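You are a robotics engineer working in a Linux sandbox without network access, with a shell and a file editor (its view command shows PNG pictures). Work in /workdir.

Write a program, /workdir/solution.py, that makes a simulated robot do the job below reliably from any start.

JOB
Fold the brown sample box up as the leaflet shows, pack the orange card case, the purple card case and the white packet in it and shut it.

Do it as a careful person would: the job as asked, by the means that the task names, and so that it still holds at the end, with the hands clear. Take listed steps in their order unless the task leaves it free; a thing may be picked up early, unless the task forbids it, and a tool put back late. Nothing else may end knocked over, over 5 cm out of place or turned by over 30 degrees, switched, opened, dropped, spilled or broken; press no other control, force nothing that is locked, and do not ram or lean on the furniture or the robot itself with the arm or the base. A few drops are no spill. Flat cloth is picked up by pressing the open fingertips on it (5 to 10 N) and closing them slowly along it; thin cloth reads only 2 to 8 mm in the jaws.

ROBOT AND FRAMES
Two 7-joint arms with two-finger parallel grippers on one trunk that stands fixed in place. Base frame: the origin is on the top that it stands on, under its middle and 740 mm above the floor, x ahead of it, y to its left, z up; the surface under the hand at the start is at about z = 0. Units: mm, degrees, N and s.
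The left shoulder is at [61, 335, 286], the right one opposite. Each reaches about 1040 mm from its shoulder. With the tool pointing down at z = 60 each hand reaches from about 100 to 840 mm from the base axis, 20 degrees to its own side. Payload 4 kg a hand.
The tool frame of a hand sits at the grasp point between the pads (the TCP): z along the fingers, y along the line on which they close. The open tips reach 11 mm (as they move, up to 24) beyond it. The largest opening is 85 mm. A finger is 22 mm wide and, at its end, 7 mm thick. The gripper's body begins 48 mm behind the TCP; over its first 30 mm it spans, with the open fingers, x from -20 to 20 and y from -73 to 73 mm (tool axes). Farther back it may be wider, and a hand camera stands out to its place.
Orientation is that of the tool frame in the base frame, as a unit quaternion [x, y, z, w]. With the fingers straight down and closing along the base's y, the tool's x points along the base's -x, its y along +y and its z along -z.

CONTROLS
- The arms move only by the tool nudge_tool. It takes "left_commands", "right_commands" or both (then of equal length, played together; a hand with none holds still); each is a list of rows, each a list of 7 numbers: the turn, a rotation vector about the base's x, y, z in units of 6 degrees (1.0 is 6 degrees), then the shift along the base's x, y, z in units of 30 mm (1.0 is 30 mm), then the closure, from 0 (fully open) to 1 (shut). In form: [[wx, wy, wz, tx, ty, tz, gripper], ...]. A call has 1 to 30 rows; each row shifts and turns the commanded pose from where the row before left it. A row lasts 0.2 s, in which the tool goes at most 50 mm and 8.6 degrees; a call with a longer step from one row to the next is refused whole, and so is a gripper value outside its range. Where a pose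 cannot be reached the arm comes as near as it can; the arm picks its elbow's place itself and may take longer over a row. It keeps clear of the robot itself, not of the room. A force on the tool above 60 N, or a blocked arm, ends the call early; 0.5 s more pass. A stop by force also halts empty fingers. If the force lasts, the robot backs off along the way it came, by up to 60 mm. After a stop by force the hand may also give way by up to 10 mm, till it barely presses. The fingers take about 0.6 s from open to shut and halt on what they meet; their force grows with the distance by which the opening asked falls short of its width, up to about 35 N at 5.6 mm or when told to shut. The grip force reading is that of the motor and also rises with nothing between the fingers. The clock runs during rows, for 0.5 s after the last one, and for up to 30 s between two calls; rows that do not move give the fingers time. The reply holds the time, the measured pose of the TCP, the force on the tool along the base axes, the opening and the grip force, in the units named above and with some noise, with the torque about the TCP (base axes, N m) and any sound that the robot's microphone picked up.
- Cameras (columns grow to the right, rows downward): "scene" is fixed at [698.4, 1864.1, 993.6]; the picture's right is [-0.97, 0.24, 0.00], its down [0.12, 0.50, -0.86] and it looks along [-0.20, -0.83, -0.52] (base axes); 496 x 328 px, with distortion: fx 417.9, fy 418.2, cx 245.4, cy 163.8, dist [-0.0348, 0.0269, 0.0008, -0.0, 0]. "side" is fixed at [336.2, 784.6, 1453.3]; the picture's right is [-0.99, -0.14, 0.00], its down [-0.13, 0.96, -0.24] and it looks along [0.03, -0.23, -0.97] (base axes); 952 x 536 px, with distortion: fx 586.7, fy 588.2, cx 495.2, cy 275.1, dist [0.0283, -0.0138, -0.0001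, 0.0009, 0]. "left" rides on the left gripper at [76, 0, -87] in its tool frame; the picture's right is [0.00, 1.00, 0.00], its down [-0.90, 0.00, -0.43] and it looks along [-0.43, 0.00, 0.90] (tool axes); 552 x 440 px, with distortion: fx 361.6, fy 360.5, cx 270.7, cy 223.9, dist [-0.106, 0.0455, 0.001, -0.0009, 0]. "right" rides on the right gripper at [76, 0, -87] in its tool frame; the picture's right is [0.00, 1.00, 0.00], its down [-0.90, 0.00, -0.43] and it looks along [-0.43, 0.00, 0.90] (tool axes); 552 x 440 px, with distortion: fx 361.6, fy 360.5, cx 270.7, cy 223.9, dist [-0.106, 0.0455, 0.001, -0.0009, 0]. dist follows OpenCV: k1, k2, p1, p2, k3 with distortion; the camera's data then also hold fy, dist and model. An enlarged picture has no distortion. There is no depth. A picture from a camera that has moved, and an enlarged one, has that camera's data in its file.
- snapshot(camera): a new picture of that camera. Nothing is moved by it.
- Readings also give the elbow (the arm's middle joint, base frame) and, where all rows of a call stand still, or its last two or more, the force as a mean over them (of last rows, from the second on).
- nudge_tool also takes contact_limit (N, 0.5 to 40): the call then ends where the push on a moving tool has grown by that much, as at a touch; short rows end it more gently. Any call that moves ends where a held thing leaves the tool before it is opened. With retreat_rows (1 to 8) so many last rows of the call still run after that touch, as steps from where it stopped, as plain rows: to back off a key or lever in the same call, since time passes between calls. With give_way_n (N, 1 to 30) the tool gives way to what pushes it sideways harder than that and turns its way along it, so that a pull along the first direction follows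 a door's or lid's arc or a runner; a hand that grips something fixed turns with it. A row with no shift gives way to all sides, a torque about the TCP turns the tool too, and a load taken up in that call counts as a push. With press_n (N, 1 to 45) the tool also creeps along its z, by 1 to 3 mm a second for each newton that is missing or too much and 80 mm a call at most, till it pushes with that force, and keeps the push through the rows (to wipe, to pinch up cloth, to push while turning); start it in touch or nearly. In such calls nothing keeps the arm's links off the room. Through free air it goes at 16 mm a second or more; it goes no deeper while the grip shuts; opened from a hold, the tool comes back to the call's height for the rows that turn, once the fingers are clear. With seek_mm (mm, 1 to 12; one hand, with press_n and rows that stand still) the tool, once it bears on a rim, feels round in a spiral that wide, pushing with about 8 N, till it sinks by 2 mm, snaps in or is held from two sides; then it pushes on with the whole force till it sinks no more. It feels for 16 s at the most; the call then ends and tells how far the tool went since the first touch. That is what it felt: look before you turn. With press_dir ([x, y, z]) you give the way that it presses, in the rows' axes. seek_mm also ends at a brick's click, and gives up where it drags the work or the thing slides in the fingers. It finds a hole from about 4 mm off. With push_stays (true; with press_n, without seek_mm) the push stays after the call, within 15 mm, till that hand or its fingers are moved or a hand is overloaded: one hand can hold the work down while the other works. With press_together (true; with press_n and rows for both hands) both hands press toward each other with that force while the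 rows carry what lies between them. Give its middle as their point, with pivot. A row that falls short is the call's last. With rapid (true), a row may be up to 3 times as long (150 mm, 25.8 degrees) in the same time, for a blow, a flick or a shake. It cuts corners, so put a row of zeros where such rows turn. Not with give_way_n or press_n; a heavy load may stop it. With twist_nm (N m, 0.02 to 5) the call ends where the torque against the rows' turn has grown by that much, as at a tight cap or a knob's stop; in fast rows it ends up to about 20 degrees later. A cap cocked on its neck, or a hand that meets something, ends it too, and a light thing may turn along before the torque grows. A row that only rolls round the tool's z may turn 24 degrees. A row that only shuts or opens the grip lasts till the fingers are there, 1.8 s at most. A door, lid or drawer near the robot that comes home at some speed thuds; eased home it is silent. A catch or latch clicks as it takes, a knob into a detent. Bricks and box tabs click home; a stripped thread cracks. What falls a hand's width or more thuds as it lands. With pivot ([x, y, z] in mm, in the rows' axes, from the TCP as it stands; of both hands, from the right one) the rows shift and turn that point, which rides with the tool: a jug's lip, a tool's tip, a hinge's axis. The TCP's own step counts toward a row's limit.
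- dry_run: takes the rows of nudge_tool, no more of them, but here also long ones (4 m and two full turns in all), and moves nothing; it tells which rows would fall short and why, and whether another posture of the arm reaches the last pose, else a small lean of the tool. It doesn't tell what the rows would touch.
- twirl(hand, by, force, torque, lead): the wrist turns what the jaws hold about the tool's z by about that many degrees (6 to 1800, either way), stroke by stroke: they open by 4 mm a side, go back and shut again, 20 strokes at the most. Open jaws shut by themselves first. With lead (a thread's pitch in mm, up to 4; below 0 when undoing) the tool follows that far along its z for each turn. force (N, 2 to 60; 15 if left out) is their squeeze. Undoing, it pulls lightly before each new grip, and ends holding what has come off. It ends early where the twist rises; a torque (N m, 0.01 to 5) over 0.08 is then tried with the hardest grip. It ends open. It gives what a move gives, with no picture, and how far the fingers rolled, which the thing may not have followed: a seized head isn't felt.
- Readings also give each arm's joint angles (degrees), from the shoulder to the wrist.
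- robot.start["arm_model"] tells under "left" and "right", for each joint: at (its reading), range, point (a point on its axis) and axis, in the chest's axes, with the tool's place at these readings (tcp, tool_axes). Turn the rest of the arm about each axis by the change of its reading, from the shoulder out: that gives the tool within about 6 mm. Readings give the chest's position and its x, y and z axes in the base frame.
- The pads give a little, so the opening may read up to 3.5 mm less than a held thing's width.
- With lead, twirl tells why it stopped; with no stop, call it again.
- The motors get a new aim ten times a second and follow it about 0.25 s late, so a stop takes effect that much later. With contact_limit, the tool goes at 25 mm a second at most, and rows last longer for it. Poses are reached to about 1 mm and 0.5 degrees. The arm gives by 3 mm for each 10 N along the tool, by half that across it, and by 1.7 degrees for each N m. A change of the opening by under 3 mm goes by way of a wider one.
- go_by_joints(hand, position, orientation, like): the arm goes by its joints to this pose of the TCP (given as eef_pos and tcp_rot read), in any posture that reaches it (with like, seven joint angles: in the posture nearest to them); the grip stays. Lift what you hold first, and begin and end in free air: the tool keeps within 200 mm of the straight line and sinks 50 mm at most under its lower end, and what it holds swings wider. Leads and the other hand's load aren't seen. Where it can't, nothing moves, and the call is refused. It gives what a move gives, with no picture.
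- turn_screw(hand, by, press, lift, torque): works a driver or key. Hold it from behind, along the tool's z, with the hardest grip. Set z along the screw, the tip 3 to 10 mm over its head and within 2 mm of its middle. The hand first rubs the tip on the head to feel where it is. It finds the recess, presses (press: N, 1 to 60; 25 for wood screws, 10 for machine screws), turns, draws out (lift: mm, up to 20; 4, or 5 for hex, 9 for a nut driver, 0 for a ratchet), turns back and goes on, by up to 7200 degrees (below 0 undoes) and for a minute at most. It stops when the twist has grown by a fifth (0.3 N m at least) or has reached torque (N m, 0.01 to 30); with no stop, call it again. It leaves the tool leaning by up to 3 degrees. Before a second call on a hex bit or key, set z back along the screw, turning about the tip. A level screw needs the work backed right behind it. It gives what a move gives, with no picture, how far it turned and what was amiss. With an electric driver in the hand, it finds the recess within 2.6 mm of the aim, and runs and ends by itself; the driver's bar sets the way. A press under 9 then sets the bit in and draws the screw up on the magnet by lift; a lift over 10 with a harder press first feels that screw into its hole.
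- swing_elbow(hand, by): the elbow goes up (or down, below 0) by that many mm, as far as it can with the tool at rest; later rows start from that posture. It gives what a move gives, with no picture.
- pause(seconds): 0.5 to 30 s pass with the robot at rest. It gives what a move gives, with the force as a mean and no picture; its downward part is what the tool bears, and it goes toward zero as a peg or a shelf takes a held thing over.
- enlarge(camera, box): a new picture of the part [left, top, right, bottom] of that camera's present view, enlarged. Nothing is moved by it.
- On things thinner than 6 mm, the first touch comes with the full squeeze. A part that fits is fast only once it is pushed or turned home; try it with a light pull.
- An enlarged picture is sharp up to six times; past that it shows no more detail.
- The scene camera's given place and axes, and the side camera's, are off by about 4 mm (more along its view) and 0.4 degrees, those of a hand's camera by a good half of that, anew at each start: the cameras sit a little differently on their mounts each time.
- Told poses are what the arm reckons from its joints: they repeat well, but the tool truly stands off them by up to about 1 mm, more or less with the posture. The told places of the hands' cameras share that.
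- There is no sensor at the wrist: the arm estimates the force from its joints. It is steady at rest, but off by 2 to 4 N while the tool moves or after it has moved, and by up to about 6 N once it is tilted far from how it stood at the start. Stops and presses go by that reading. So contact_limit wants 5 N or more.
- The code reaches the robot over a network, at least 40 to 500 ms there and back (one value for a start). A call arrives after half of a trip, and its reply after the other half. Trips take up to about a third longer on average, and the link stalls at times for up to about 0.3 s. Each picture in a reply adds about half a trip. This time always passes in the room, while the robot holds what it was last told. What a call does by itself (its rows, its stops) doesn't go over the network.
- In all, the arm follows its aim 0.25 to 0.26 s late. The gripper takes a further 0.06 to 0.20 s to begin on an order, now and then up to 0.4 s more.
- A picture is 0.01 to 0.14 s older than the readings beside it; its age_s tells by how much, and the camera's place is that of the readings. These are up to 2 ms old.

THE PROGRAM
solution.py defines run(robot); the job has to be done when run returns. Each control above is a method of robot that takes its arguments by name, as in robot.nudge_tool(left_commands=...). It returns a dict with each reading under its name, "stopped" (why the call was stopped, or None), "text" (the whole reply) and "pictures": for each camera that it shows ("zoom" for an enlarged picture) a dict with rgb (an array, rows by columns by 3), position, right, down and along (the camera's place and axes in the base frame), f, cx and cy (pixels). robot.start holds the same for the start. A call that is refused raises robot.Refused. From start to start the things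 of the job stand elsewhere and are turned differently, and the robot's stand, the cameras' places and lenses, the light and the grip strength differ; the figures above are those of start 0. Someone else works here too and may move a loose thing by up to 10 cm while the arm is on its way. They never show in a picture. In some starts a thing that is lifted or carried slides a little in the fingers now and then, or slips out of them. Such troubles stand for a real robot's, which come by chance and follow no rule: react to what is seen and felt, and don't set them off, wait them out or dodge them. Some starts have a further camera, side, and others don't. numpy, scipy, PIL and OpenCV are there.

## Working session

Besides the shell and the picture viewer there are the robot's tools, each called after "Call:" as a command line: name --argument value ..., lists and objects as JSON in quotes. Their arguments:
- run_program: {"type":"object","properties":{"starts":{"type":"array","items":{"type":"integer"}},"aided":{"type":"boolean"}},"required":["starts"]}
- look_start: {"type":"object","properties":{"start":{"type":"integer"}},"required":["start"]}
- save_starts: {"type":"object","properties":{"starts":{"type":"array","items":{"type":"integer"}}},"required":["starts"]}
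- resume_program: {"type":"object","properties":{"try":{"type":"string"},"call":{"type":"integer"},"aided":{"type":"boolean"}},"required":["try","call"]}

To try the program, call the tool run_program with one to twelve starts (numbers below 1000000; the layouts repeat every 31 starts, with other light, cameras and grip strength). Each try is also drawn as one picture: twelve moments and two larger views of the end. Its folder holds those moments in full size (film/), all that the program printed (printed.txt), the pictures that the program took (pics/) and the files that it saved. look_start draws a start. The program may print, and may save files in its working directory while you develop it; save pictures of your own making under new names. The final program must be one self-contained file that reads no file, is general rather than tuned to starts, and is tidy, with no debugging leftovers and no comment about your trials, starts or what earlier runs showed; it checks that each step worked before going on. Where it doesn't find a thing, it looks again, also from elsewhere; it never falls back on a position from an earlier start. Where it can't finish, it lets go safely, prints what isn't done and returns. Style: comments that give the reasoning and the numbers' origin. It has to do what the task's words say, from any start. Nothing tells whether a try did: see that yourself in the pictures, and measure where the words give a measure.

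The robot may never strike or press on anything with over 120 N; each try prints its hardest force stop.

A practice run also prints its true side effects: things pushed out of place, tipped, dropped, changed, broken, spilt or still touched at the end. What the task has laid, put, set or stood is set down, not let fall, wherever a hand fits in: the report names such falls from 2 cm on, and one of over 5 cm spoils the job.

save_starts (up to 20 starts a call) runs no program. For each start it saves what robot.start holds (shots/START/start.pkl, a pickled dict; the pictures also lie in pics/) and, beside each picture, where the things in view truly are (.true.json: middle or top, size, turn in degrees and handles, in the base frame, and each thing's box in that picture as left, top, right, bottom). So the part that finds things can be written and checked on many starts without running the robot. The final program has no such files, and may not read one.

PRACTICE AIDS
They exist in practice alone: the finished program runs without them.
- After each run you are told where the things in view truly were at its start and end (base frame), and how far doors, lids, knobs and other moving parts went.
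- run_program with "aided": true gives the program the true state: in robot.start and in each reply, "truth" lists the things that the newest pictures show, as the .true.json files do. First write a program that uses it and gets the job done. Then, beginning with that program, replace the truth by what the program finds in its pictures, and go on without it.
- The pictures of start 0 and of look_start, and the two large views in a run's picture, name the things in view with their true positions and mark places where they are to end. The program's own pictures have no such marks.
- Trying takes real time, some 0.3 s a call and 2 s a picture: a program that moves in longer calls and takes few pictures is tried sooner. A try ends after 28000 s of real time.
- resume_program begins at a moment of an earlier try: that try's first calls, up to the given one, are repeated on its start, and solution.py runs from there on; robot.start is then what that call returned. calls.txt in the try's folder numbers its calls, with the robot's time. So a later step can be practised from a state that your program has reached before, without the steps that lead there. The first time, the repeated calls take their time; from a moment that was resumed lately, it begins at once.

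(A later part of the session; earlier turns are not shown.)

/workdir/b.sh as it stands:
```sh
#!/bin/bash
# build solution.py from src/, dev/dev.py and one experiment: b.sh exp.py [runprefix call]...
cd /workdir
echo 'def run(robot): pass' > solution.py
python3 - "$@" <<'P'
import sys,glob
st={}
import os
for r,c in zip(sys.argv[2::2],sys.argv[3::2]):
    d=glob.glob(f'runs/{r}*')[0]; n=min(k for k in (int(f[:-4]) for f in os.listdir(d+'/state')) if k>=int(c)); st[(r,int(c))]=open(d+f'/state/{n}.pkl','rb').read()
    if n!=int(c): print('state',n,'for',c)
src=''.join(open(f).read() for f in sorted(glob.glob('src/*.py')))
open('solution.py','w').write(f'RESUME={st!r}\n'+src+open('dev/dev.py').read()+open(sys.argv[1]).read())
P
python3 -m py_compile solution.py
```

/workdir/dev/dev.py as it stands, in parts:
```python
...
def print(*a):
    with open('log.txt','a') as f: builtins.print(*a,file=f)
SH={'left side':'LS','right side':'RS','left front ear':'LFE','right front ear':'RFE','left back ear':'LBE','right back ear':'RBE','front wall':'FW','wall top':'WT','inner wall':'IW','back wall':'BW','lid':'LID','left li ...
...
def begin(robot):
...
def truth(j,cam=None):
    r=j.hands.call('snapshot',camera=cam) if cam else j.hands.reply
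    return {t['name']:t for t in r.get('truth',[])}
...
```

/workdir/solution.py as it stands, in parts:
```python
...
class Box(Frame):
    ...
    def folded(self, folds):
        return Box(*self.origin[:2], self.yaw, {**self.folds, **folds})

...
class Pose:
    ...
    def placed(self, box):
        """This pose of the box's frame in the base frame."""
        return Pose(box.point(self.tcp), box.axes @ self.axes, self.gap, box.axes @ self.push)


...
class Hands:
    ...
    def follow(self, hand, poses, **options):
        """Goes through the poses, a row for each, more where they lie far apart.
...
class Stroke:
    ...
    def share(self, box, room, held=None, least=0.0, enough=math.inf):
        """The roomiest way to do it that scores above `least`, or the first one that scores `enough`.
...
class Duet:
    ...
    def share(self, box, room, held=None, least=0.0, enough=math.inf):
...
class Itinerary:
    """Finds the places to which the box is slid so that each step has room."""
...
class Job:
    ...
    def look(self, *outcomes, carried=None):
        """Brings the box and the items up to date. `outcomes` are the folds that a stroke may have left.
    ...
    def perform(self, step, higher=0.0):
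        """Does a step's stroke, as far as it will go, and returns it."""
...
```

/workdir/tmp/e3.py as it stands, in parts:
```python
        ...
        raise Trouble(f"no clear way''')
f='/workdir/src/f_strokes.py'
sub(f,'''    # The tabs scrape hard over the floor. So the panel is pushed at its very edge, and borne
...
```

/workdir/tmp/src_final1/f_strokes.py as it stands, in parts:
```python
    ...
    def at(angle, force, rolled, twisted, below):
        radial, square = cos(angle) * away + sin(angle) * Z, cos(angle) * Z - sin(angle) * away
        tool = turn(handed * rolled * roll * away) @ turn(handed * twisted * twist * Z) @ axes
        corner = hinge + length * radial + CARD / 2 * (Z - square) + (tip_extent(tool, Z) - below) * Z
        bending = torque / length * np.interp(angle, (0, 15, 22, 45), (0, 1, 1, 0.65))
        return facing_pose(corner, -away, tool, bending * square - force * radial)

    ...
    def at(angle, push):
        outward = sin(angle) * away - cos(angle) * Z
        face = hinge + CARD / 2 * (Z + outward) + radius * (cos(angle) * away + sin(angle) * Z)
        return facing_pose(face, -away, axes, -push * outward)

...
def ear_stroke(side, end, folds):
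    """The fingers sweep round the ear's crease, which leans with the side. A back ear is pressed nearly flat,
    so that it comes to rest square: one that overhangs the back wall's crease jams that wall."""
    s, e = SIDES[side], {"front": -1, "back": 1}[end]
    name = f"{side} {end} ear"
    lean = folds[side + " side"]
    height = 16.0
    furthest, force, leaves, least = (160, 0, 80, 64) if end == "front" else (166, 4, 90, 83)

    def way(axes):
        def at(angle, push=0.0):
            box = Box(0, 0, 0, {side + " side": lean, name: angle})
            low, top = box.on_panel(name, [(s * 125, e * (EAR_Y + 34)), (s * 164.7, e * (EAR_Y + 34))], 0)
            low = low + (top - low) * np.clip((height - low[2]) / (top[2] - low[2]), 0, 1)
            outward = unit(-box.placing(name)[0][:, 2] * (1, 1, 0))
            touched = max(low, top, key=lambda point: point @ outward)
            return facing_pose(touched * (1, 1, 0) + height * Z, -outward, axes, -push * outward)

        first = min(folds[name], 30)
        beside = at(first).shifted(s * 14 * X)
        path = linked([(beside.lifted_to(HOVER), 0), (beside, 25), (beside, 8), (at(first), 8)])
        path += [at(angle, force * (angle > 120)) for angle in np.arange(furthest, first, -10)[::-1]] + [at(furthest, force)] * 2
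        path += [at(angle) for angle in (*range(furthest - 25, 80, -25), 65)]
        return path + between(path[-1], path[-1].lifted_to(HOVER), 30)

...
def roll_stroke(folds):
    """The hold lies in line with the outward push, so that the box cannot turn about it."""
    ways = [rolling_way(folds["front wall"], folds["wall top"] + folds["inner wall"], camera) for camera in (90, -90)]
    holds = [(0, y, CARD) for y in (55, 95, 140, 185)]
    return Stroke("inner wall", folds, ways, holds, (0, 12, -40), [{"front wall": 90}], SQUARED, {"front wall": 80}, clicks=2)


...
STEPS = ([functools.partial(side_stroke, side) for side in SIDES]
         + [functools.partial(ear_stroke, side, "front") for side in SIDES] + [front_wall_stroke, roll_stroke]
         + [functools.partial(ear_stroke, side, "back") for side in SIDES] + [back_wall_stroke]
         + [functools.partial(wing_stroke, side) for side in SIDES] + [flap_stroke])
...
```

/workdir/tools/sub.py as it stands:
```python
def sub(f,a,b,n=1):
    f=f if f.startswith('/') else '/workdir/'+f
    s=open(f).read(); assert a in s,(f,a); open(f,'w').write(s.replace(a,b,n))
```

```bash
cd /workdir && sed -n '/^def overfolding_way/,/^def square/p' solution.py; sed -n '/^def side_stroke/,/^def ear/p' solution.py | head -16; cp -r src tmp/src_final1b
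python3 - <<'E'
import sys; sys.path.insert(0,'tools')
from sub import sub
sub('src/f_strokes.py','''    furthest, force, leaves, least = (160, 0, 80, 64) if end == "front" else (166, 4, 90, 83)''',
'''    furthest, force, presses, leaves, least = (160, 0, 1, 80, 64) if end == "front" else (166, 4, EAR_PRESSES[side], 91, 85)''')
sub('src/f_strokes.py','''        path += [at(angle, force * (angle > 120)) for angle in np.arange(furthest, first, -10)[::-1]] + [at(furthest, force)] * 2
        path += [at(angle) for angle in (*range(furthest - 25, 80, -25), 65)]
''','''        for start in [first] + [90] * (presses - 1):
            path += [at(angle, force * (angle > 120)) for angle in np.arange(furthest, start, -10)[::-1]] + [at(furthest, force)] * 2
            path += [at(angle) for angle in range(furthest - 25, 80, -25)]
        path.append(at(65))
''')
E
cat > dev/t7.py <<'E'
LIMIT=900
EAR_PRESSES={'left':2,'right':3}
def main(robot):
    j=begin(robot); H=j.hands
    j.itinerary=Itinerary(j.room,list(STEPS),'right')
    u=roll_stroke(j.box.folds); plan=u.share(j.box,j.room,j.held)
    H.follow(plan.worker,[p.placed(j.box) for p in plan.legs[0]]); print('clicks',H.clicks)
    j.box=j.box.folded(u.leaves); j.look(); j.step=6
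    for step in STEPS[6:9]:
        s=j.perform(step); j.look(s.leaves,{n:s.folds[n] for n in s.leaves}); j.step+=1
        T={}
        for c in j.eyes.whole: T.update(truth(j,c))
        print('RESULT',s.name,{SH[k]:(round(float(j.box.folds[k]),1),T.get('brown sample box '+k,{}).get('now')) for k in('left back ear','right back ear','back wall','lid','left side','right side')})
E
./b.sh dev/t7.py 092_start113 224
```

```text
def overfolding_way(hinge, away, radius, end, force, axes, presses):
    """Presses a standing panel on inward to `end` degrees and lets it come back, so many times."""
    def at(angle, push):
        outward = sin(angle) * away - cos(angle) * Z
        face = hinge + CARD / 2 * (Z + outward) + radius * (cos(angle) * away + sin(angle) * Z)
        return facing_pose(face, -away, axes, -push * outward)

    way = [at(angle, force) for angle in np.linspace(98, end, round((end - 90) / 8))]
    way = (way + [way[-1]] * 2 + [at(angle, 0) for angle in np.arange(end - 20, 60, -20)] + [at(84, 0)]) * presses
    return way[:-1] + between(way[-2], way[-2].shifted(6 * away).lifted_to(HOVER), 30)


def square_tools(away):
def side_stroke(side, folds):
    """A crease springs back to about 0.63 * (furthest angle - 20 degrees), and a little less far with
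    each press. The ears, bent back by the floor, stop a side near 150 degrees; three presses leave
    it nearly upright, as the roll needs it. Past upright an ear would catch in a slot,
    so from there the side is pushed back from within."""
    s, name = SIDES[side], side + " side"
    hinge, rest = np.array([s * HALF_X, 0, 0]), folds[name]
    if rest > 90:
        away, ways = -s * X, flap_ways(hinge, -s * X, WALL, 100, 5, 180 - rest, 98, 2)
    else:
        away, ways = s * X, flap_ways(hinge, s * X, WALL, 220, 12, rest, 165, 8, 3 if rest < 70 else 1)
    holds = [(s * x, y, CARD) for x in (-55, -20, 15) for y in (-25, 0, 25)]
    return Stroke(name, folds, ways, holds, braced(28, away), [{name: 90}, {name: 137}],
                  {name: 85, side + " front ear": -33, side + " back ear": -33}, {name: 80}, most=92)
```

Call:
resume_program --try "092_start113" --call 224 --aided true

```text
start 113: the program ran to its end; ended at 486 s after 86 calls; force stops 0; side effects: samples back is still touched; picture: runs/105_start113/film.png
truly, at the start (base frame, mm): brown sample box middle [293.0, 392.0, 2.0], turned -141.0 degrees; orange card case middle [445.0, 657.0, 9.0], turned -14.0 degrees; brown sample box inside top [294.0, 390.0, 3.0], turned -141.0 degrees; purple card case middle [672.0, 292.0, 9.0], turned -179.0 degrees; white packet middle [621.0, 541.0, 10.0], turned -128.0 degrees; leaflet middle [495.0, -3.0, 133.0], turned -136.0 degrees; brown sample box right lid wing middle [305.0, 163.0, 2.0], turned to 0.0 degrees (shut 90.0, open 0.0); brown sample box lid flap middle [461.0, 183.0, 2.0], turned to 0.0 degrees (shut 90.0, open 0.0); brown sample box left side middle [405.0, 482.0, 2.0], turned to 0.0 degrees (shut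 90.0, open 0.0); brown sample box lid middle [408.0, 249.0, 2.0], turned to -0.0 degrees (shut 90.0, open 0.0); brown sample box left front ear middle [344.0, 557.0, 2.0], turned to -0.0 degrees (shut 90.0, open 0.0); brown sample box left back ear middle [464.0, 409.0, 2.0], turned to 0.0 degrees (shut 90.0, open 0.0); brown sample box right back ear middle [240.0, 228.0, 2.0], turned to 0.0 degrees (shut 90.0, open 0.0); brown sample box back wall middle [352.0, 318.0, 2.0], turned to -0.0 degrees (shut 90.0, open 0.0); brown sample box left lid wing middle [514.0, 331.0, 2.0], turned to 0.0 degrees (shut 90.0, open 0.0); brown sample box front wall middle [234.0, 465.0, 2.0], turned to -0.0 degrees (shut 90.0, open 0.0)
truly, at the end (base frame, mm): brown sample box middle [381.0, 275.0, 13.0], turned 18.0 degrees; orange card case middle [480.0, 752.0, 9.0], turned -13.0 degrees; brown sample box inside top [380.0, 277.0, 14.0], turned 18.0 degrees; purple card case middle [672.0, 292.0, 9.0], turned -179.0 degrees; white packet middle [690.0, 611.0, 10.0], turned -123.0 degrees; brown sample box back wall middle [351.0, 364.0, 1.0], turned to 9.2 degrees (shut 90.0, open 0.0); brown sample box left back ear middle [267.0, 312.0, 25.0], turned to 90.1 degrees (shut 90.0, open 0.0); brown sample box right side middle [495.0, 317.0, 35.0], turned to 90.3 degrees (shut 90.0, open 0.0); brown sample box right front ear middle [489.0, 244.0, 46.0], turned to 89.6 degrees (shut 90.0, open 0.0); brown sample box lid middle [323.0, 448.0, 2.0], turned to 0.3 degrees (shut 90.0, open 0.0); brown sample box right back ear middle [449.0, 372.0, 24.0], turned to 92.4 degrees (shut 90.0, open 0.0); brown sample box left side middle [264.0, 240.0, 35.0], turned to 89.0 degrees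 (shut 90.0, open 0.0); brown sample box left lid wing middle [195.0, 408.0, 2.0], turned to 0.3 degrees (shut 90.0, open 0.0); brown sample box wall top middle [400.0, 218.0, 68.0], turned to 87.0 degrees (shut 90.0, open 0.0); brown sample box inner wall middle [400.0, 218.0, 46.0], turned to 92.1 degrees (shut 90.0, open 0.0); brown sample box front wall middle [402.0, 211.0, 47.0], turned to 89.3 degrees (shut 90.0, open 0.0)
truly, parts that move: brown sample box right lid wing turns from 90 (shut) to 0 (open) degrees: 0 at the start, 0 to 0.3 on the way, 0.3 at the end; brown sample box lid flap turns from 90 (shut) to 0 (open) degrees: 0 at the start, 0 to 0.2 on the way, 0.2 at the end; brown sample box left side turns from 90 (shut) to 0 (open) degrees: 0 at the start, 0 to 90.1 on the way, 89 at the end; brown sample box lid turns from 90 (shut) to 0 (open) degrees: -0 at the start, -0 to 1 on the way, 0.3 at the end; brown sample box left front ear turns from 90 (shut) to 0 (open) degrees: -0 at the start, -0 to 89.6 on the way, 89.6 at the end; brown sample box left back ear turns from 90 (shut) to 0 (open) degrees: 0 at the start, -33.6 to 146.7 on the way, 90.1 at the end; brown sample box right back ear turns from 90 (shut) to 0 (open) degrees: 0 at the start, -32.6 to 149.1 on the way, 92.4 at the end; brown sample box back wall turns from 90 (shut) to 0 (open) degrees: -0 at the start, -1.3 to 9.2 on the way, 9.2 at the end
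```

```bash
cd /workdir; cat runs/105*/log.txt | cut -c1-250
```

```text
resume ('092_start113', 224)
   TEXT 227 heard: click, click
clicks 2
[231] look t=378 d[0.4, -0.0] 0.1 box [380.7, 273.8] y18.3 FW=90 WT=90 IW=90 LS=90 LFE=90 LBE=-33 RS=89 RFE=90 RBE=-33 f[-2, -12, 40] cpu 0
[231] == step 6
[238] look t=389 d[-0.3, 0.1] -0.1 box [380.5, 273.8] y18.2  cpu 0
[243] look t=394 d[0.0, 0.1] 0.0 box [380.4, 273.9] y18.2  f[0, 1, 27] cpu 0
[243]    plan left back ear 13 worker right cam 90 hold [60, 160, 7] z[-0.0, -0.64, -0.77] cpu 2
[249] look t=408 d[-0.1, 0.0] -0.1 box [380.3, 273.9] y18.2 LBE=90 f[1, 2, 27] cpu 2
RESULT left back ear {'LBE': (90.4, 91.1), 'RBE': (-33.8, -32.6), 'BW': (-0.2, -1.3), 'LID': (0.0, 1.0), 'LS': (89.3, 89.0), 'RS': (89.2, 89.4)}
[253] == step 7
[261] look t=423 d[-0.4, 0.3] 0.0 box [379.9, 274.1] y18.2  cpu 0
[266] look t=428 d[0.2, -0.2] 0.1 box [380.2, 273.9] y18.3  f[1, 0, 28] cpu 0
[266]    plan right back ear 18 worker left cam 45 hold [-70, -25, 3] z[0.0, 0.0, -1.0] cpu 1
[273] look t=445 d[-0.0, -0.1] -0.1 box [380.2, 273.8] y18.2 RBE=91 f[1, 0, 30] cpu 1
RESULT right back ear {'LBE': (89.5, 91.0), 'RBE': (90.9, 93.3), 'BW': (-0.3, 0.1), 'LID': (0.2, 0.1), 'LS': (89.9, 89.0), 'RS': (89.1, 89.0)}
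[277] == step 8
[291] look t=465 d[0.5, 0.2] 0.2 box [380.6, 274.2] y18.4  cpu 0
[296] look t=470 d[0.3, -0.1] 0.0 box [381.0, 274.2] y18.4  f[0, 1, 30] cpu 0
[296]    plan back wall 17 worker left cam 90 hold [-45, 102, 6] z[0.0, 0.24, -0.97] cpu 1
[302] look t=482 d[-0.4, 0.6] 0.1 box [380.4, 274.6] y18.5 BW=9 f[1, 2, 30] cpu 1
RESULT back wall {'LBE': (89.5, 90.1), 'RBE': (91.6, 92.4), 'BW': (8.8, 9.2), 'LID': (0.9, 0.3), 'LS': (90.0, 89.0), 'RS': (89.9, 90.3)}
```

```bash
cd /workdir && ls src tmp | head -80 && diff -r tmp/src_final1 src; cat mk.py; cat b.sh
```

```text
src:
a_geometry.py
b_box.py
c_arm.py
d_hands.py
e_plan.py
f_strokes.py
f_tmove.py
g_work.py
h_view.py
i_room.py
j_fit.py
k_eyes.py

tmp:
a.txt
all_scene.png
all_side.png
b.txt
blank.png
c1.py
c10.py
c11.py
c12.py
c2.py
c3.py
c4.py
c5.py
c6.py
c7.py
c8.py
c9.py
col.pkl
col.py
d1.py
d2.py
d3.py
dev_old.py
dry.py
e1.py
e2.py
e2b.py
e3.py
e4.py
e5.py
elb.py
g1.py
g2.py
g3.py
g4.py
ik.py
ik2.py
leaf1.png
leaf2.png
leaf3.png
leaflet.png
lk.py
m.png
m1.png
meas.py
o1
o1.txt
o2
o2.txt
o3.txt
o4.txt
ov.py
p1.py
p2.py
p3.py
p4.py
p5.py
p6.py
p7.py
ps.txt
res0.npy
res3.npy
rooms.pkl
rooms.py
sheet.png
diff -r tmp/src_final1/f_strokes.py src/f_strokes.py
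110c110
<     furthest, force, leaves, least = (160, 0, 80, 64) if end == "front" else (166, 4, 90, 83)
---
>     furthest, force, presses, leaves, least = (160, 0, 1, 80, 64) if end == "front" else (166, 4, EAR_PRESSES[side], 91, 85)
124,125c124,127
<         path += [at(angle, force * (angle > 120)) for angle in np.arange(furthest, first, -10)[::-1]] + [at(furthest, force)] * 2
<         path += [at(angle) for angle in (*range(furthest - 25, 80, -25), 65)]
---
>         for start in [first] + [90] * (presses - 1):
>             path += [at(angle, force * (angle > 120)) for angle in np.arange(furthest, start, -10)[::-1]] + [at(furthest, force)] * 2
>             path += [at(angle) for angle in range(furthest - 25, 80, -25)]
>         path.append(at(65))
# the final solution.py, from src/ alone
import re
DOC='''"""Folds the brown sample box as the leaflet shows, packs the two card cases and the packet, and shuts it.

The box is modelled as panels joined by creases, and the model is fitted to the edges in all cameras'
pictures before and after every step. For each fold one hand pins the card to the table while the other
one's shut fingers push a panel past its angle, since card springs back. Which hand does what, and where
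the box has to lie for that, is planned with a model of the arms, the wall and the leaflet.

The parts, in order: geometry; the box; the arms; moving the hands; reading the pictures; the strokes
and their planning; the job itself. Units are mm, degrees and N throughout.
"""
'''
ORDER='a_geometry b_box c_arm d_hands h_view i_room j_fit k_eyes e_plan f_strokes f_tmove g_work'.split()
src=DOC+'\n\n\n'.join(open(f'/workdir/src/{n}.py').read().strip('\n') for n in ORDER)+'\n'
open('/workdir/solution.py','w').write(src)
#!/bin/bash
# build solution.py from src/, dev/dev.py and one experiment: b.sh exp.py [runprefix call]...
cd /workdir
echo 'def run(robot): pass' > solution.py
python3 - "$@" <<'P'
import sys,glob
st={}
import os
for r,c in zip(sys.argv[2::2],sys.argv[3::2]):
    d=glob.glob(f'runs/{r}*')[0]; n=min(k for k in (int(f[:-4]) for f in os.listdir(d+'/state')) if k>=int(c)); st[(r,int(c))]=open(d+f'/state/{n}.pkl','rb').read()
    if n!=int(c): print('state',n,'for',c)
src=''.join(open(f).read() for f in sorted(glob.glob('src/*.py')))
open('solution.py','w').write(f'RESUME={st!r}\n'+src+open('dev/dev.py').read()+open(sys.argv[1]).read())
P
python3 -m py_compile solution.py
```

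```bash
cd /workdir && grep -n "def overhang" -A60 src/k_eyes.py; grep -n "def shut" -A90 src/*job*.py; cat tmp/w1.py
```

```text
127:def overhang(box, views):
128-    """How many points of the box's outline have more card a few mm beyond them."""
129-    count = 0
130-    for view in views:
131-        edges = Edges(box, view)
132-        beyond = view.pixels(edges.points + (4 + edges.grain)[:, None] * edges.across)
133-        count += (edges.weight * ~edges.fluted) @ view.sample(view.shows[BOX] & (view.hidden == 0), beyond)
134-    return count
import sys,json,glob,os
sys.path.insert(0,'/workdir')
from solution import *
from PIL import Image
R='runs/102_start317/pics/'
def pic(f):
    p=json.load(open(f[:-4]+'.json')); p['rgb']=np.array(Image.open(f).convert('RGB')); return p
fs=sorted(glob.glob(R+'*.png'))
whole={os.path.basename(f)[4:-4]:pic(f) for f in fs if os.path.basename(f).startswith('000')}
print(list(whole))
tables={c:table_colour(p) for c,p in whole.items()}
def views(n):
    V=[]
    for k,c in((n,'scene'),(n+3,'side')): V.append(View(c,pic(R+'%03d_zoom.png'%k),tables[c]))
    return V
base={**SQUARED,'left back ear':89,'right back ear':89,'left lid wing':87,'right lid wing':82,'lid flap':50,'back wall':9,'lid':3}
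cams=Cameras(whole)
room,_=find_room([View(c,whole[c],tables[c]) for c in('scene','side')])
for n in map(int,sys.argv[1:]):
    V=views(n); cams.correct(V)
    B=Box(0,0,0,{**base,'lid flap':50 if n>450 else 0})
    best=None
    for place in search(B,V,room,ANY_YAW,10):
        t,s,c=cams.fit(place,np.array([15,15,3]+[7. if k in('floor','back wall','lid','lid flap','left lid wing','right lid wing') else 1. for k in PANELS]),V)
        S=Support(t,V)
        if best is None or S.merit>best[0]: best=S.merit,t,s
    m,t,s=best
    print(n,round(m),t.origin.round(),round(t.yaw),{k:(round(t.folds[k]),round(s[3+CREASES.index(k)],1)) for k in('floor','back wall','lid','lid flap','left lid wing','right lid wing')})grep: src/*job*.py: No such file or directory
```

```bash
cd /workdir && cat src/k_eyes.py; grep -n "def shut" -B2 -A110 src/g_work.py
```

```text
# ---------------------------------------------------------------- keeping track of the things

CREASES = list(PANELS)
ANY_YAW = np.arange(0, 360, 4)
FEW_POINTS = 12                  # of an item's rim; fewer tell nothing
Fit = collections.namedtuple("Fit", "thing spread cameras support")


def better(*fits):
    return max(filter(None, fits), key=lambda fit: fit.support.merit)


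class Eyes:
    """Takes pictures and finds the box, its folds and the items in them."""

    def __init__(self, hands):
        self.hands = hands
        self.whole = hands.robot.start["pictures"]
        self.tables = {camera: table_colour(picture) for camera, picture in self.whole.items()}
        self.cameras = Cameras(self.whole)
        self.unsure = np.zeros(len(CREASES))        # how far each fold may be off, in degrees

    def view(self, camera, picture):
        view = View(camera, picture, self.tables[camera])
        self.cameras.correct([view])
        view.hide_balls(np.vstack([MAST_BALLS, BASE_BALLS] + [self.hands.shape(hand)[GRIPPER * (hand == camera):] for hand in HANDS]))
        if camera in HANDS:
            view.hide_fingers(self.hands.measured(camera))
        return view

    def take(self, points=None):
        """A view from each camera. Those that stand fixed are enlarged round the points, if there are any."""
        self.cameras = self.cameras.spread_out()
        views = []
        for camera, whole in self.whole.items():
            if camera in HANDS or points is None:
                picture = self.hands.call("snapshot", camera=camera)["pictures"][camera]
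            else:
                frame = View(camera, whole, self.tables[camera])
                pixels, margin = frame.pixels(points), 50 * frame.focus[0] / np.linalg.norm(frame.position - points.mean(axis=0))
                box = [*np.clip(pixels.min(axis=0) - margin, 0, frame.size - 40), *np.clip(pixels.max(axis=0) + margin, 40, frame.size)]
                picture = self.hands.call("enlarge", camera=camera, box=[int(value) for value in box])["pictures"]["zoom"]
            views.append(self.view(camera, picture))
        return views

    def fit(self, thing, spread, views):
        thing, spread, cameras = self.cameras.fit(thing, np.array(spread, float), views)
        return Fit(thing, spread, cameras, Support(thing, views))

    def sweep(self, box, crease, views, fresh):
        """The box with one crease at the angle that the edges of all that hangs on it speak for most. The other
        panels' edges are spoken for. A crease that is not freshly folded moves only to where it is plainly seen."""
        number, now = CREASES.index(crease), box.folds[crease]
        views = [Edges(box, view, ~HANGS_ON[:, number]).used_up() for view in views]
        slack = np.zeros(3 + len(CREASES))
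        slack[3 + number] = 3.0
        angles = np.array([now, *range(-54 if "ear" in crease else 0, 157 if "side" in crease else 115, 6)])
        merits = np.array([Support(box.folded({crease: angle}), views, HANGS_ON[:, number], slack).merit for angle in angles])
        merits -= np.minimum(np.abs(angles - now) / 10, 2)
        return box.folded({crease: angles[merits.argmax()]}) if fresh or merits.max() > 1 else box

    def find_box(self, views, guesses, folded, items, room=None):
        """The box as the views show it, or None. The first of the `guesses` is the likeliest; the creases
        named in `folded` may be at any angle, and the others only creep. With `room`, it may lie anywhere."""
        views = [view.without(item.corners(3) for item in items) for view in views]
        box, loose = guesses[0], np.isin(CREASES, list(folded))
        creep = [0.4 if abs(angle) < 2 else 3.0 if crease in ("floor", "back wall", "lid") else 1.5 for crease, angle in box.folds.items()]
        folding = np.where(loose, 7.0, np.minimum(np.hypot(self.unsure, creep), 7.0))
        if box.rolled() and "inner wall" not in folded:
            box, folding = box.folded(SQUARED), np.where(np.isin(CREASES, list(SQUARED)), 0.7, folding)

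        # First its place, by the panels that have not moved; someone may have pushed it by 100 mm.
        best = None if room else self.fit(box, [5, 5, 2, *folding], views)
        steady = ~HANGS_ON[:, loose].any(axis=1)
        if room or best.support.matched[steady].sum() < 0.65 * best.support.asked[steady].sum() + 3:
            self.cameras.correct(views)
            places = search(box, views, room, ANY_YAW, 10) if room else search(box, views, None, box.yaw + np.arange(-45, 46, 3), 6)
            best = better(best, *(self.fit(place, [15, 15, 3, *folding], views) for place in places))

        # Then the folds: the fresh ones, and those that the pictures deny, since a finger may
        # have brushed them. The other guesses are tried if the first one is not borne out.
        for number, guess in enumerate(guesses):
            denied = (best.support.asked > 5) & (best.support.matched < 0.5 * best.support.asked)
            if number == 1 and not denied.any() and all(abs(best.thing.folds[crease] - box.folds[crease]) < 20 for crease in folded):
                break
            best.cameras.correct(views)
            guess = guess.at(*best.thing.origin[:2], best.thing.yaw) if number else best.thing
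            swept = loose | denied & (folding > 1)
            for crease in itertools.compress(CREASES, swept):
                guess = self.sweep(guess, crease, views, crease in folded)
            if guess.folds != best.thing.folds:
                rival = self.fit(guess, [3, 3, 1, *np.where(swept, 7.0, folding)], views)
                best = rival if rival.support.merit > best.support.merit + 4 * bool(number) else best

        if best.support.asked.sum() < 25 or best.support.share < 0.6 or np.hypot(*best.spread[:2]) + 150 * math.radians(best.spread[2]) > 12:
            return None
        self.cameras, self.unsure = best.cameras, best.spread[3:]
        return best.thing

    def find_item(self, views, item, box, room=None):
        """An item as the views show it: as it was if they do not show its place, and None if it is not to be found."""
        def unblocked(view):
            """The panels whose plane lies between the camera and the item may hide it."""
            (axes, origins), middle = box.placings, item.origin + item.size[2] / 2 * Z
            in_front = dot(view.position - origins, axes[:, :, 2]) * dot(middle - origins, axes[:, :, 2]) < 0
            return view.without(map(box.outline, itertools.compress(PANELS, in_front)))

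        self.cameras.correct(views)
        here = None if room else self.fit(item, [4, 4, 4], list(map(unblocked, views)))
        if here and here.support.asked.sum() < FEW_POINTS:
            return item
        if here and here.support.share > 0.6:
            return here.thing
        there = better(*(self.fit(place, [6, 6, 8], views) for place in search(item, views, room, np.arange(0, 180, 12), 8 if room else 5)))
        if there.support.matched.sum() > FEW_POINTS and there.support.share > 0.7:
            return there.thing
        return item if here and here.support.share > 0.4 else None

    def check_item(self, views, item):
        """A carried item as it is seen, or as it should be if the views do not tell."""
        fit = self.fit(item, [5, 5, 3], views)
        return fit.thing if fit.support.asked.sum() > FEW_POINTS and fit.support.share > 0.6 else item


def overhang(box, views):
    """How many points of the box's outline have more card a few mm beyond them."""
    count = 0
    for view in views:
        edges = Edges(box, view)
        beyond = view.pixels(edges.points + (4 + edges.grain)[:, None] * edges.across)
        count += (edges.weight * ~edges.fluted) @ view.sample(view.shows[BOX] & (view.hidden == 0), beyond)
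    return count
366-        raise Trouble(f"the {item.name} could not be packed")
367-
368:    def shut(self):
369-        for _ in range(TRIES):
370-            self.perform(closing_duet)
371-            views = [view.without(self.room.screens) for view in self.look(SHUT, *AJAR)]
372-            # Flap and wings cannot be seen in the shut box; outside, they would stick out and keep the lid up.
373-            if overhang(self.box.folded(SHUT), views) < 6:
374-                self.box = self.box.folded(SHUT)
375-                return
376-            if self.box.folds["lid"] > 70:
377-                self.reopen()
378-            self.withdraw(WALL + LID + FLAP)         # the lid may lean on a hand
379-            self.look(*AJAR[::-1])
380-        raise Trouble("the lid would not stay shut")
381-
382-    def reopen(self):
383-        ways = [reopening_way(camera) for camera in CLOSING_CAMERAS]
384-        choices = [(rating(*reach[:2]), hand, number) for hand in HANDS for number, reach in Paths(ways).reach(hand, self.box, self.room, 0).items()]
385-        if choices:
386-            _, hand, number = max(choices)
387-            way = [pose.placed(self.box) for pose in ways[number]]
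388-            self.travel(hand, way[0], key_poses(way))
389-            if self.hands.follow(hand, way):
390-                self.back_off(hand)
391-
392-    def settle(self, stroke):
393-        """Slides the box to a better place, if the stroke lacks room here. Items make way for it,
394-        if possible for all its later moves too; where one cannot, the box goes elsewhere."""
395-        fixed = []
396-        for _ in range(2 * TRIES):
397-            if not wall_grips(self.box):
398-                slides = [slide for slide in first_move(self.box, self.room, [stroke], fixed)[1:] if slide]
399-            elif stroke.share(self.box, self.room, least=ENOUGH, enough=ENOUGH).score > ENOUGH and well_placed(self.box, self.room, -10):
400-                return
401-            else:
402-                self.itinerary.agenda[self.step] = stroke        # as the folds really stand
403-                slides = self.itinerary.slides(self.box, self.step, fixed)
404-            if not slides or moved(self.box, slides[0].target) < 3:
405-                return
406-            blocking = [item for item in self.loose() if slides[0].sweeps(item)]
407-            if blocking and not self.clear_away(blocking[0].name, slides[0].places, sum((slide.places for slide in slides[1:]), [])):
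408-                fixed.append(blocking[0])
409-            if not blocking:
410-                self.slide(slides[0])
411-
412-    def slide(self, slide):
413-        planned, target, hand, grip = self.box, slide.target, slide.hand, slide.grip
414-        self.let_go()
415-        pinching = bool(wall_grips(planned))
416-
417-        def ready(box):
418-            """The jaws open round the side, which may lean outward; or the fingertips just over the floor."""
419-            pose = grip.placed(box)
420-            return pose.opened(56).shifted(8 * np.sign(grip.tcp[0]) * box.axes[:, 0]) if pinching else pose.shifted(5 * Z)
421-
422-        self.travel(hand, ready(planned).lifted_to(HOVER), [grip.placed(place) for place in slide.places])
423-        self.look()
424-        if moved(planned, self.box) > 20 or any(in_the_way(item, slide.places, 0) for item in self.loose()):
425-            return
426-        count = math.ceil(max(np.linalg.norm(target.origin - planned.origin) / 14, abs(wrap(target.yaw - planned.yaw)) / 3))
427-        start = self.box
428-        way = [grip.placed(place) for place in sliding(start, target if pinching else target.at(*target.origin[:2], start.yaw), slide.bow, count)]
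429-        if not pinching:
430-            way = [b.pushing(12 * (0.42 * unit(b.tcp - a.tcp) - Z)) for a, b in zip(way[:1] + way, way)]
431-        hands = self.hands
432-        stop = hands.follow(hand, linked([(hands.aim[hand], 0), (ready(start), 20), (way[0], 2)])[1:] + [way[0]] * 2)
433-        stop = stop or hands.follow(hand, way + way[-1:])
434-        turned = hands.aim[hand].axes @ grip.axes.T
435-        self.shift_box(start.at(*(hands.aim[hand].tcp - turned @ grip.tcp)[:2], bearing(turned[:, 0])))
436-        hands.go(hand, ready(self.box), 2)
437-        hands.go(hand, ready(self.box).lifted_to(HOVER), 20)
438-        self.look()
439-
440-    def persevere(self, stage):
441-        """Where a stage gets stuck, it has a second go after the arms have parted and all is seen anew."""
442-        try:
443-            stage()
444-        except Trouble as trouble:
445-            print(f"Starting afresh, since {trouble}.")
446-            self.withdraw()
447-            for hand in HANDS * 2:
448-                self.make_way(hand)
449-            self.look()
450-            stage()
451-
452-    def withdraw(self, height=HOVER + 60):
453-        """Lets go of everything and lifts the hands clear."""
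454-        self.let_go()
455-        for hand in HANDS:
456-            way = self.way_to(hand, self.hands.aim[hand].lifted_to(height))
457-            if way:
458-                self.hands.traverse(hand, way, self.room)
459-
460-
461-def run(robot):
462-    job = Job(robot)
463-    stages = {"folding the box": job.fold_up, "packing it": job.pack, "shutting it": job.shut}
464-    try:
465-        job.survey()
466-        for name, stage in list(stages.items()):
467-            job.persevere(stage)
468-            del stages[name]
469-        print("The box is folded, packed and shut.")
470-    except (Trouble, robot.Refused) as trouble:
471-        print(f"Not done: {', '.join(stages)}. Reason: {trouble}")
472-    finally:
473-        job.withdraw()
```

```bash
cd /workdir && sed -n 95,140p src/f_strokes.py; cat src/h_view.py; cat tools/rp.py
```

```text
        away, ways = -s * X, flap_ways(hinge, -s * X, WALL, 100, 5, 180 - rest, 98, 2)
    else:
        away, ways = s * X, flap_ways(hinge, s * X, WALL, 220, 12, rest, 165, 8, 3 if rest < 70 else 1)
    holds = [(s * x, y, CARD) for x in (-55, -20, 15) for y in (-25, 0, 25)]
    return Stroke(name, folds, ways, holds, braced(28, away), [{name: 90}, {name: 137}],
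                  {name: 85, side + " front ear": -33, side + " back ear": -33}, {name: 80}, most=92)


def ear_stroke(side, end, folds):
    """The fingers sweep round the ear's crease, which leans with the side. A back ear is pressed nearly flat,
    so that it comes to rest square: one that overhangs the back wall's crease jams that wall."""
    s, e = SIDES[side], {"front": -1, "back": 1}[end]
    name = f"{side} {end} ear"
    lean = folds[side + " side"]
    height = 16.0
    furthest, force, presses, leaves, least = (160, 0, 1, 80, 64) if end == "front" else (166, 4, EAR_PRESSES[side], 91, 85)

    def way(axes):
        def at(angle, push=0.0):
            box = Box(0, 0, 0, {side + " side": lean, name: angle})
            low, top = box.on_panel(name, [(s * 125, e * (EAR_Y + 34)), (s * 164.7, e * (EAR_Y + 34))], 0)
            low = low + (top - low) * np.clip((height - low[2]) / (top[2] - low[2]), 0, 1)
            outward = unit(-box.placing(name)[0][:, 2] * (1, 1, 0))
            touched = max(low, top, key=lambda point: point @ outward)
            return facing_pose(touched * (1, 1, 0) + height * Z, -outward, axes, -push * outward)

        first = min(folds[name], 30)
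        beside = at(first).shifted(s * 14 * X)
        path = linked([(beside.lifted_to(HOVER), 0), (beside, 25), (beside, 8), (at(first), 8)])
        for start in [first] + [90] * (presses - 1):
            path += [at(angle, force * (angle > 120)) for angle in np.arange(furthest, start, -10)[::-1]] + [at(furthest, force)] * 2
            path += [at(angle) for angle in range(furthest - 25, 80, -25)]
        path.append(at(65))
        return path + between(path[-1], path[-1].lifted_to(HOVER), 30)

    holds = [(s * x, -e * y, CARD) for x in (-70, -35, 0) for y in (-25, 0, 25)]
    holds += [(x, y, CARD) for x in (-60, 0, 60) for y in (95, 160)]
    return Stroke(name, folds, [way(downward(camera)) for camera in range(0, 360, 45)], holds, -28 * Z, [{name: 90}],
                  {name: leaves, side + " side": lean - 8 * (end == "front")}, {name: least})


def on_inner_wall(x, wall, top, inner, radius):
    """A point of the inner wall's outer face, `radius` from its crease, and the outward normal there."""
    box = Box(0, 0, 0, {"front wall": wall, "wall top": top, "inner wall": inner})
    return box.on_panel("inner wall", (x, FRONT_CREASE - TOP - radius), 0), -box.placing("inner wall")[0][:, 2]



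# ---------------------------------------------------------------- pictures

BOX = Box.name
USUAL_TABLE = np.array([-0.4, 0.02, 4.4])


def log_colours(rgb):
    """Warmth, green and light. Logarithms turn the lighting and a camera's colour cast into offsets."""
    red, green, blue = np.moveaxis(np.log(rgb + 3), -1, 0)
    return np.stack([red - blue, green - (red + blue) / 2, (red + green + blue) / 3])


def table_colour(picture):
    """The blue table's colour in a picture, which gives the camera's offsets."""
    colours = log_colours(cv2.GaussianBlur(np.asarray(picture["rgb"], np.float32)[..., :3], (0, 0), 0.7))
    table = (colours[0] < -0.15) & (np.abs(colours[1] - 0.02) < 0.08) & (colours[2] > 3.4)
    return np.median(colours[:, table], axis=1) if table.mean() > 0.01 else USUAL_TABLE


class View:
    """A picture with its camera, the colours in it, and the part that is hidden."""

    def __init__(self, camera, picture, table):
        self.camera = camera
        self.told = np.array(picture["position"], float), np.array([picture["right"], picture["down"], picture["along"]], float)
        self.position, self.axes = self.told
        self.focus = np.array([picture["f"], picture.get("fy") or picture["f"]], float)
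        self.centre = np.array([picture["cx"], picture["cy"]], float)
        self.lens = np.array(picture.get("dist") if picture.get("dist") is not None else np.zeros(5), float)
        self.rgb = np.asarray(picture["rgb"])[..., :3]
        self.size = np.array(self.rgb.shape[1::-1])
        self.hidden = np.zeros(self.rgb.shape[:2], np.uint8)

        # Relative to the table, warmth is 0.48 on white, 0.75 on the floor and 1.0 on the card, more
        # in its own shade. Orange is warmer still or else less green; purple lacks green.
        smooth = cv2.GaussianBlur(self.rgb.astype(np.float32), (0, 0), 0.7)
        warmth, green, self.light = log_colours(smooth) - table[:, None, None].astype(np.float32)
        warm, lit = warmth + 0.15 * self.light > 0.85, self.light > -2.0
        orange = warm & ((warmth > np.clip(1.35 - 0.8 * self.light, 1.35, 2.1)) | (green < 0.2 * warmth - 0.23))
        pale = (np.abs(warmth - 0.48) < 0.17) & (np.abs(green) < 0.08) & (self.light > -0.6)
        self.blue = (np.abs(warmth) < 0.2) & (np.abs(green) < 0.09) & (self.light > -1.0)
        self.white = pale & (self.light > 0.35)
        self.shows = {BOX: warm & lit & ~orange, "orange card case": orange & lit, "white packet": pale,
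                      "purple card case": (green < np.minimum(-0.15, 0.25 * self.light - 0.15)) & (warmth < 0.5) & lit}
        # Red less blue mixes linearly where an edge is blurred, so that it puts the card's edge right.
        self.tint = (smooth[..., 0] * math.exp(-table[0] - 0.45) - smooth[..., 2]) / math.exp(table[2])

    def correct(self, error):
        """Puts the camera where it is thought to be: shifted (mm) and turned (degrees) along its own axes."""
        position, axes = self.told
        self.position, self.axes = position + error[:3] @ axes, turn(error[3:]).T @ axes

    def hide(self, points):
        """Marks what lies behind the hull of these points."""
        if np.max((points - self.position) @ self.axes[2]) > 0:
            cv2.fillConvexPoly(self.hidden, cv2.convexHull(np.round(self.pixels(points) * 8).astype(np.int32)), 1, shift=3)

    def without(self, hulls):
        """This view with more hidden."""
        view = copy.copy(self)
        view.hidden = self.hidden.copy()
        for points in hulls:
            view.hide(points)
        return view

    def hide_balls(self, balls):
        around = np.arange(0, 360, 20)
        for *middle, radius in balls:
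            toward = middle - self.position
            distance = np.linalg.norm(toward)
            if distance > radius + 15 and toward @ self.axes[2] > 0:
                side = unit(np.cross(toward, self.axes[1]))
                ring = np.outer(cos(around), side) + np.outer(sin(around), np.cross(toward / distance, side))
                self.hide(middle + ring * radius * distance / math.sqrt(distance ** 2 - radius ** 2))

    def hide_fingers(self, pose):
        """The camera's own gripper: pads, links and knuckles, as measured in its pictures."""
        half, reach = pose.gap / 2, tip_reach(pose.gap)
        for s in (-1, 1):
            pad = corners_of((-12.5, 12.5), (s * (half - 1.5), s * (half + 14)), (reach + 2, reach - 40))
            knuckle = corners_of((-15, 15), (s * (half - 2), s * (half + 28)), (reach - 42,))
            palm = corners_of((-19, 19), (0, s * 68), (-72,))
            for part in (pad, np.vstack([knuckle, palm])):
                self.hide(pose.tcp + part @ pose.axes.T)

    def pixels(self, points):
        seen = (np.asarray(points, float) - self.position) @ self.axes.T
        x, y = np.moveaxis(np.clip(seen[..., :2] / np.maximum(seen[..., 2:], 1.0), -20, 20), -1, 0)
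        k1, k2, p1, p2, k3 = self.lens
        square = np.minimum(x * x + y * y, 1.5)     # the lens model holds inside the picture only
        scale = 1 + square * (k1 + square * (k2 + square * k3))
        bent = np.stack([x * scale + 2 * p1 * x * y + p2 * (square + 2 * x * x),
                         y * scale + 2 * p2 * x * y + p1 * (square + 2 * y * y)], axis=-1)
        return bent * self.focus + self.centre

    def sample(self, image, pixels, outside=0.0):
        """An image's values at these pixels."""
        flat = np.asarray(pixels, np.float32).reshape(-1, 2)
        padded = np.resize(flat, (len(flat) // 1000 + 1, 1000, 2))      # remap wants a modest 2-d array
        values = cv2.remap(np.asarray(image, np.float32), padded, None, cv2.INTER_LINEAR,
                           borderMode=cv2.BORDER_CONSTANT, borderValue=outside)
        return values.ravel()[:len(flat)].reshape(np.shape(pixels)[:-1])

    def evidence(self, name):
        """A picture that is 1 on this thing's colour and on print within it, 0 on what is hidden or white like the arms, else -1."""
        width = 2 * round(6 * self.focus[0] * max(-self.axes[2, 2], 0.3) / self.position[2]) + 1       # 12 mm on the table
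        own = cv2.morphologyEx(self.shows[name].astype(np.uint8), cv2.MORPH_CLOSE, np.ones((width, width), np.uint8))
        return np.where(own, 1, self.white - 1) * (1 - self.hidden)
# replay of recorded looks (runs from 083 on)
import sys,os; sys.path.insert(0,'/workdir/tools')
from lk import *
import off, functools
class Rec:
    def __init__(s,run): s.start=pickle.load(open(f'/workdir/runs/{run}/start.pkl','rb'))
@functools.cache
def robot_of(run): return Rec(run)
def replay(run,n,cams=None):
    """job in the state before that see(), its views and the record"""
    D=pickle.load(open(f'/workdir/runs/{run}/looks/{n:04d}.pkl','rb'))
    j=Job(robot_of(run)); j.__dict__.update(back(D['prior'])); e=D['eyes']
    j.box=mkbox(D['prior']['box'])
    j.eyes.cameras=Cameras(e['names'],e['errors'],e['doubt']); j.eyes.unsure=e['unsure']; j.eyes.tables=e['tables']; j.room.__dict__.setdefault('screens',[])
    D['true']=D['true'] and mkbox(D['true'])
    return j,views_for(j,D,cams),D
def views_for(j,D,cams=None):
    V=[]
    for c,p,r in D['views']:
        if cams and c not in cams: continue
        j.hands.reply={**j.hands.reply,**r}; V.append(j.eyes.view(c,{**p,'rgb':cv2.imdecode(p['rgb'],1)}))
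    return V
def numbers(run): return [int(f[-8:-4]) for f in looks(run)]
def fs(B,T=None): return ' '.join(f'{SH[k]}={v:.0f}'+(f'/{T.folds[k]:.0f}' if T and abs(T.folds[k]-v)>6 else '') for k,v in B.folds.items() if abs(v)>2 or T and abs(T.folds[k])>2)
def crop(v,B,im,k=1,m=30):
    px=v.pixels(B.cloud())*k; lo=np.clip(px.min(0)-m,0,v.size*k-40).astype(int); hi=np.clip(px.max(0)+m,40,v.size*k).astype(int)
    return im[lo[1]:max(hi[1],lo[1]+40),lo[0]:max(hi[0],lo[0]+40)]
def tile(ims,nx=2,w=640,h=480,name='/workdir/tmp/m.png'):
    out=[]
    for im in ims:
        s=min(w/im.shape[1],h/im.shape[0]); im=cv2.resize(im,None,fx=s,fy=s,interpolation=cv2.INTER_AREA if s<1 else cv2.INTER_CUBIC); o=np.zeros((h,w,3),np.uint8); o[:im.shape[0],:im.shape[1]]=im[:h,:w]; out.append(o)
    while len(out)%nx: out.append(out[0]*0)
    cv2.imwrite(name,np.vstack([np.hstack(out[i:i+nx]) for i in range(0,len(out),nx)])[...,::-1])
def drawn(v,thing,reach=2.):
    im=v.rgb.copy(); im[v.hidden>0]=im[v.hidden>0]*.6
    if thing is not None:
        E=Edges(thing,v)
        if len(E.slab):
            f,told=E.measure(np.full(len(E.slab),reach))
            for p,a,t,fl in zip(v.pixels(E.points),f,told,E.fluted):
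                cv2.circle(im,tuple(np.round(p*8).astype(int)),12,(128,128,128) if not t else (255,0,0) if np.isnan(a) else (255,255,0) if fl else (0,255,0),-1,cv2.LINE_AA,3)
    return im
if __name__=='__main__':
    run,n=sys.argv[1],int(sys.argv[2]); j,V,D=replay(run,n)
    print(D['names'],D['anywhere'],[{SH[k]:round(v) for k,v in o.items()} for o in D['outcomes']])
    t=time.process_time(); print('missing',j.see(V,D['names'],D['outcomes'],D['anywhere']),time.process_time()-t); print(fs(j.box,D['true']))
    B=j.standing(); S=Support(B,V); print({SH[k]:f'{m:.0f}/{a:.0f}' for k,m,a in zip(PANELS,S.matched,S.asked) if a>1})
    tile([crop(v,B,drawn(v,B)) for v in V])
```

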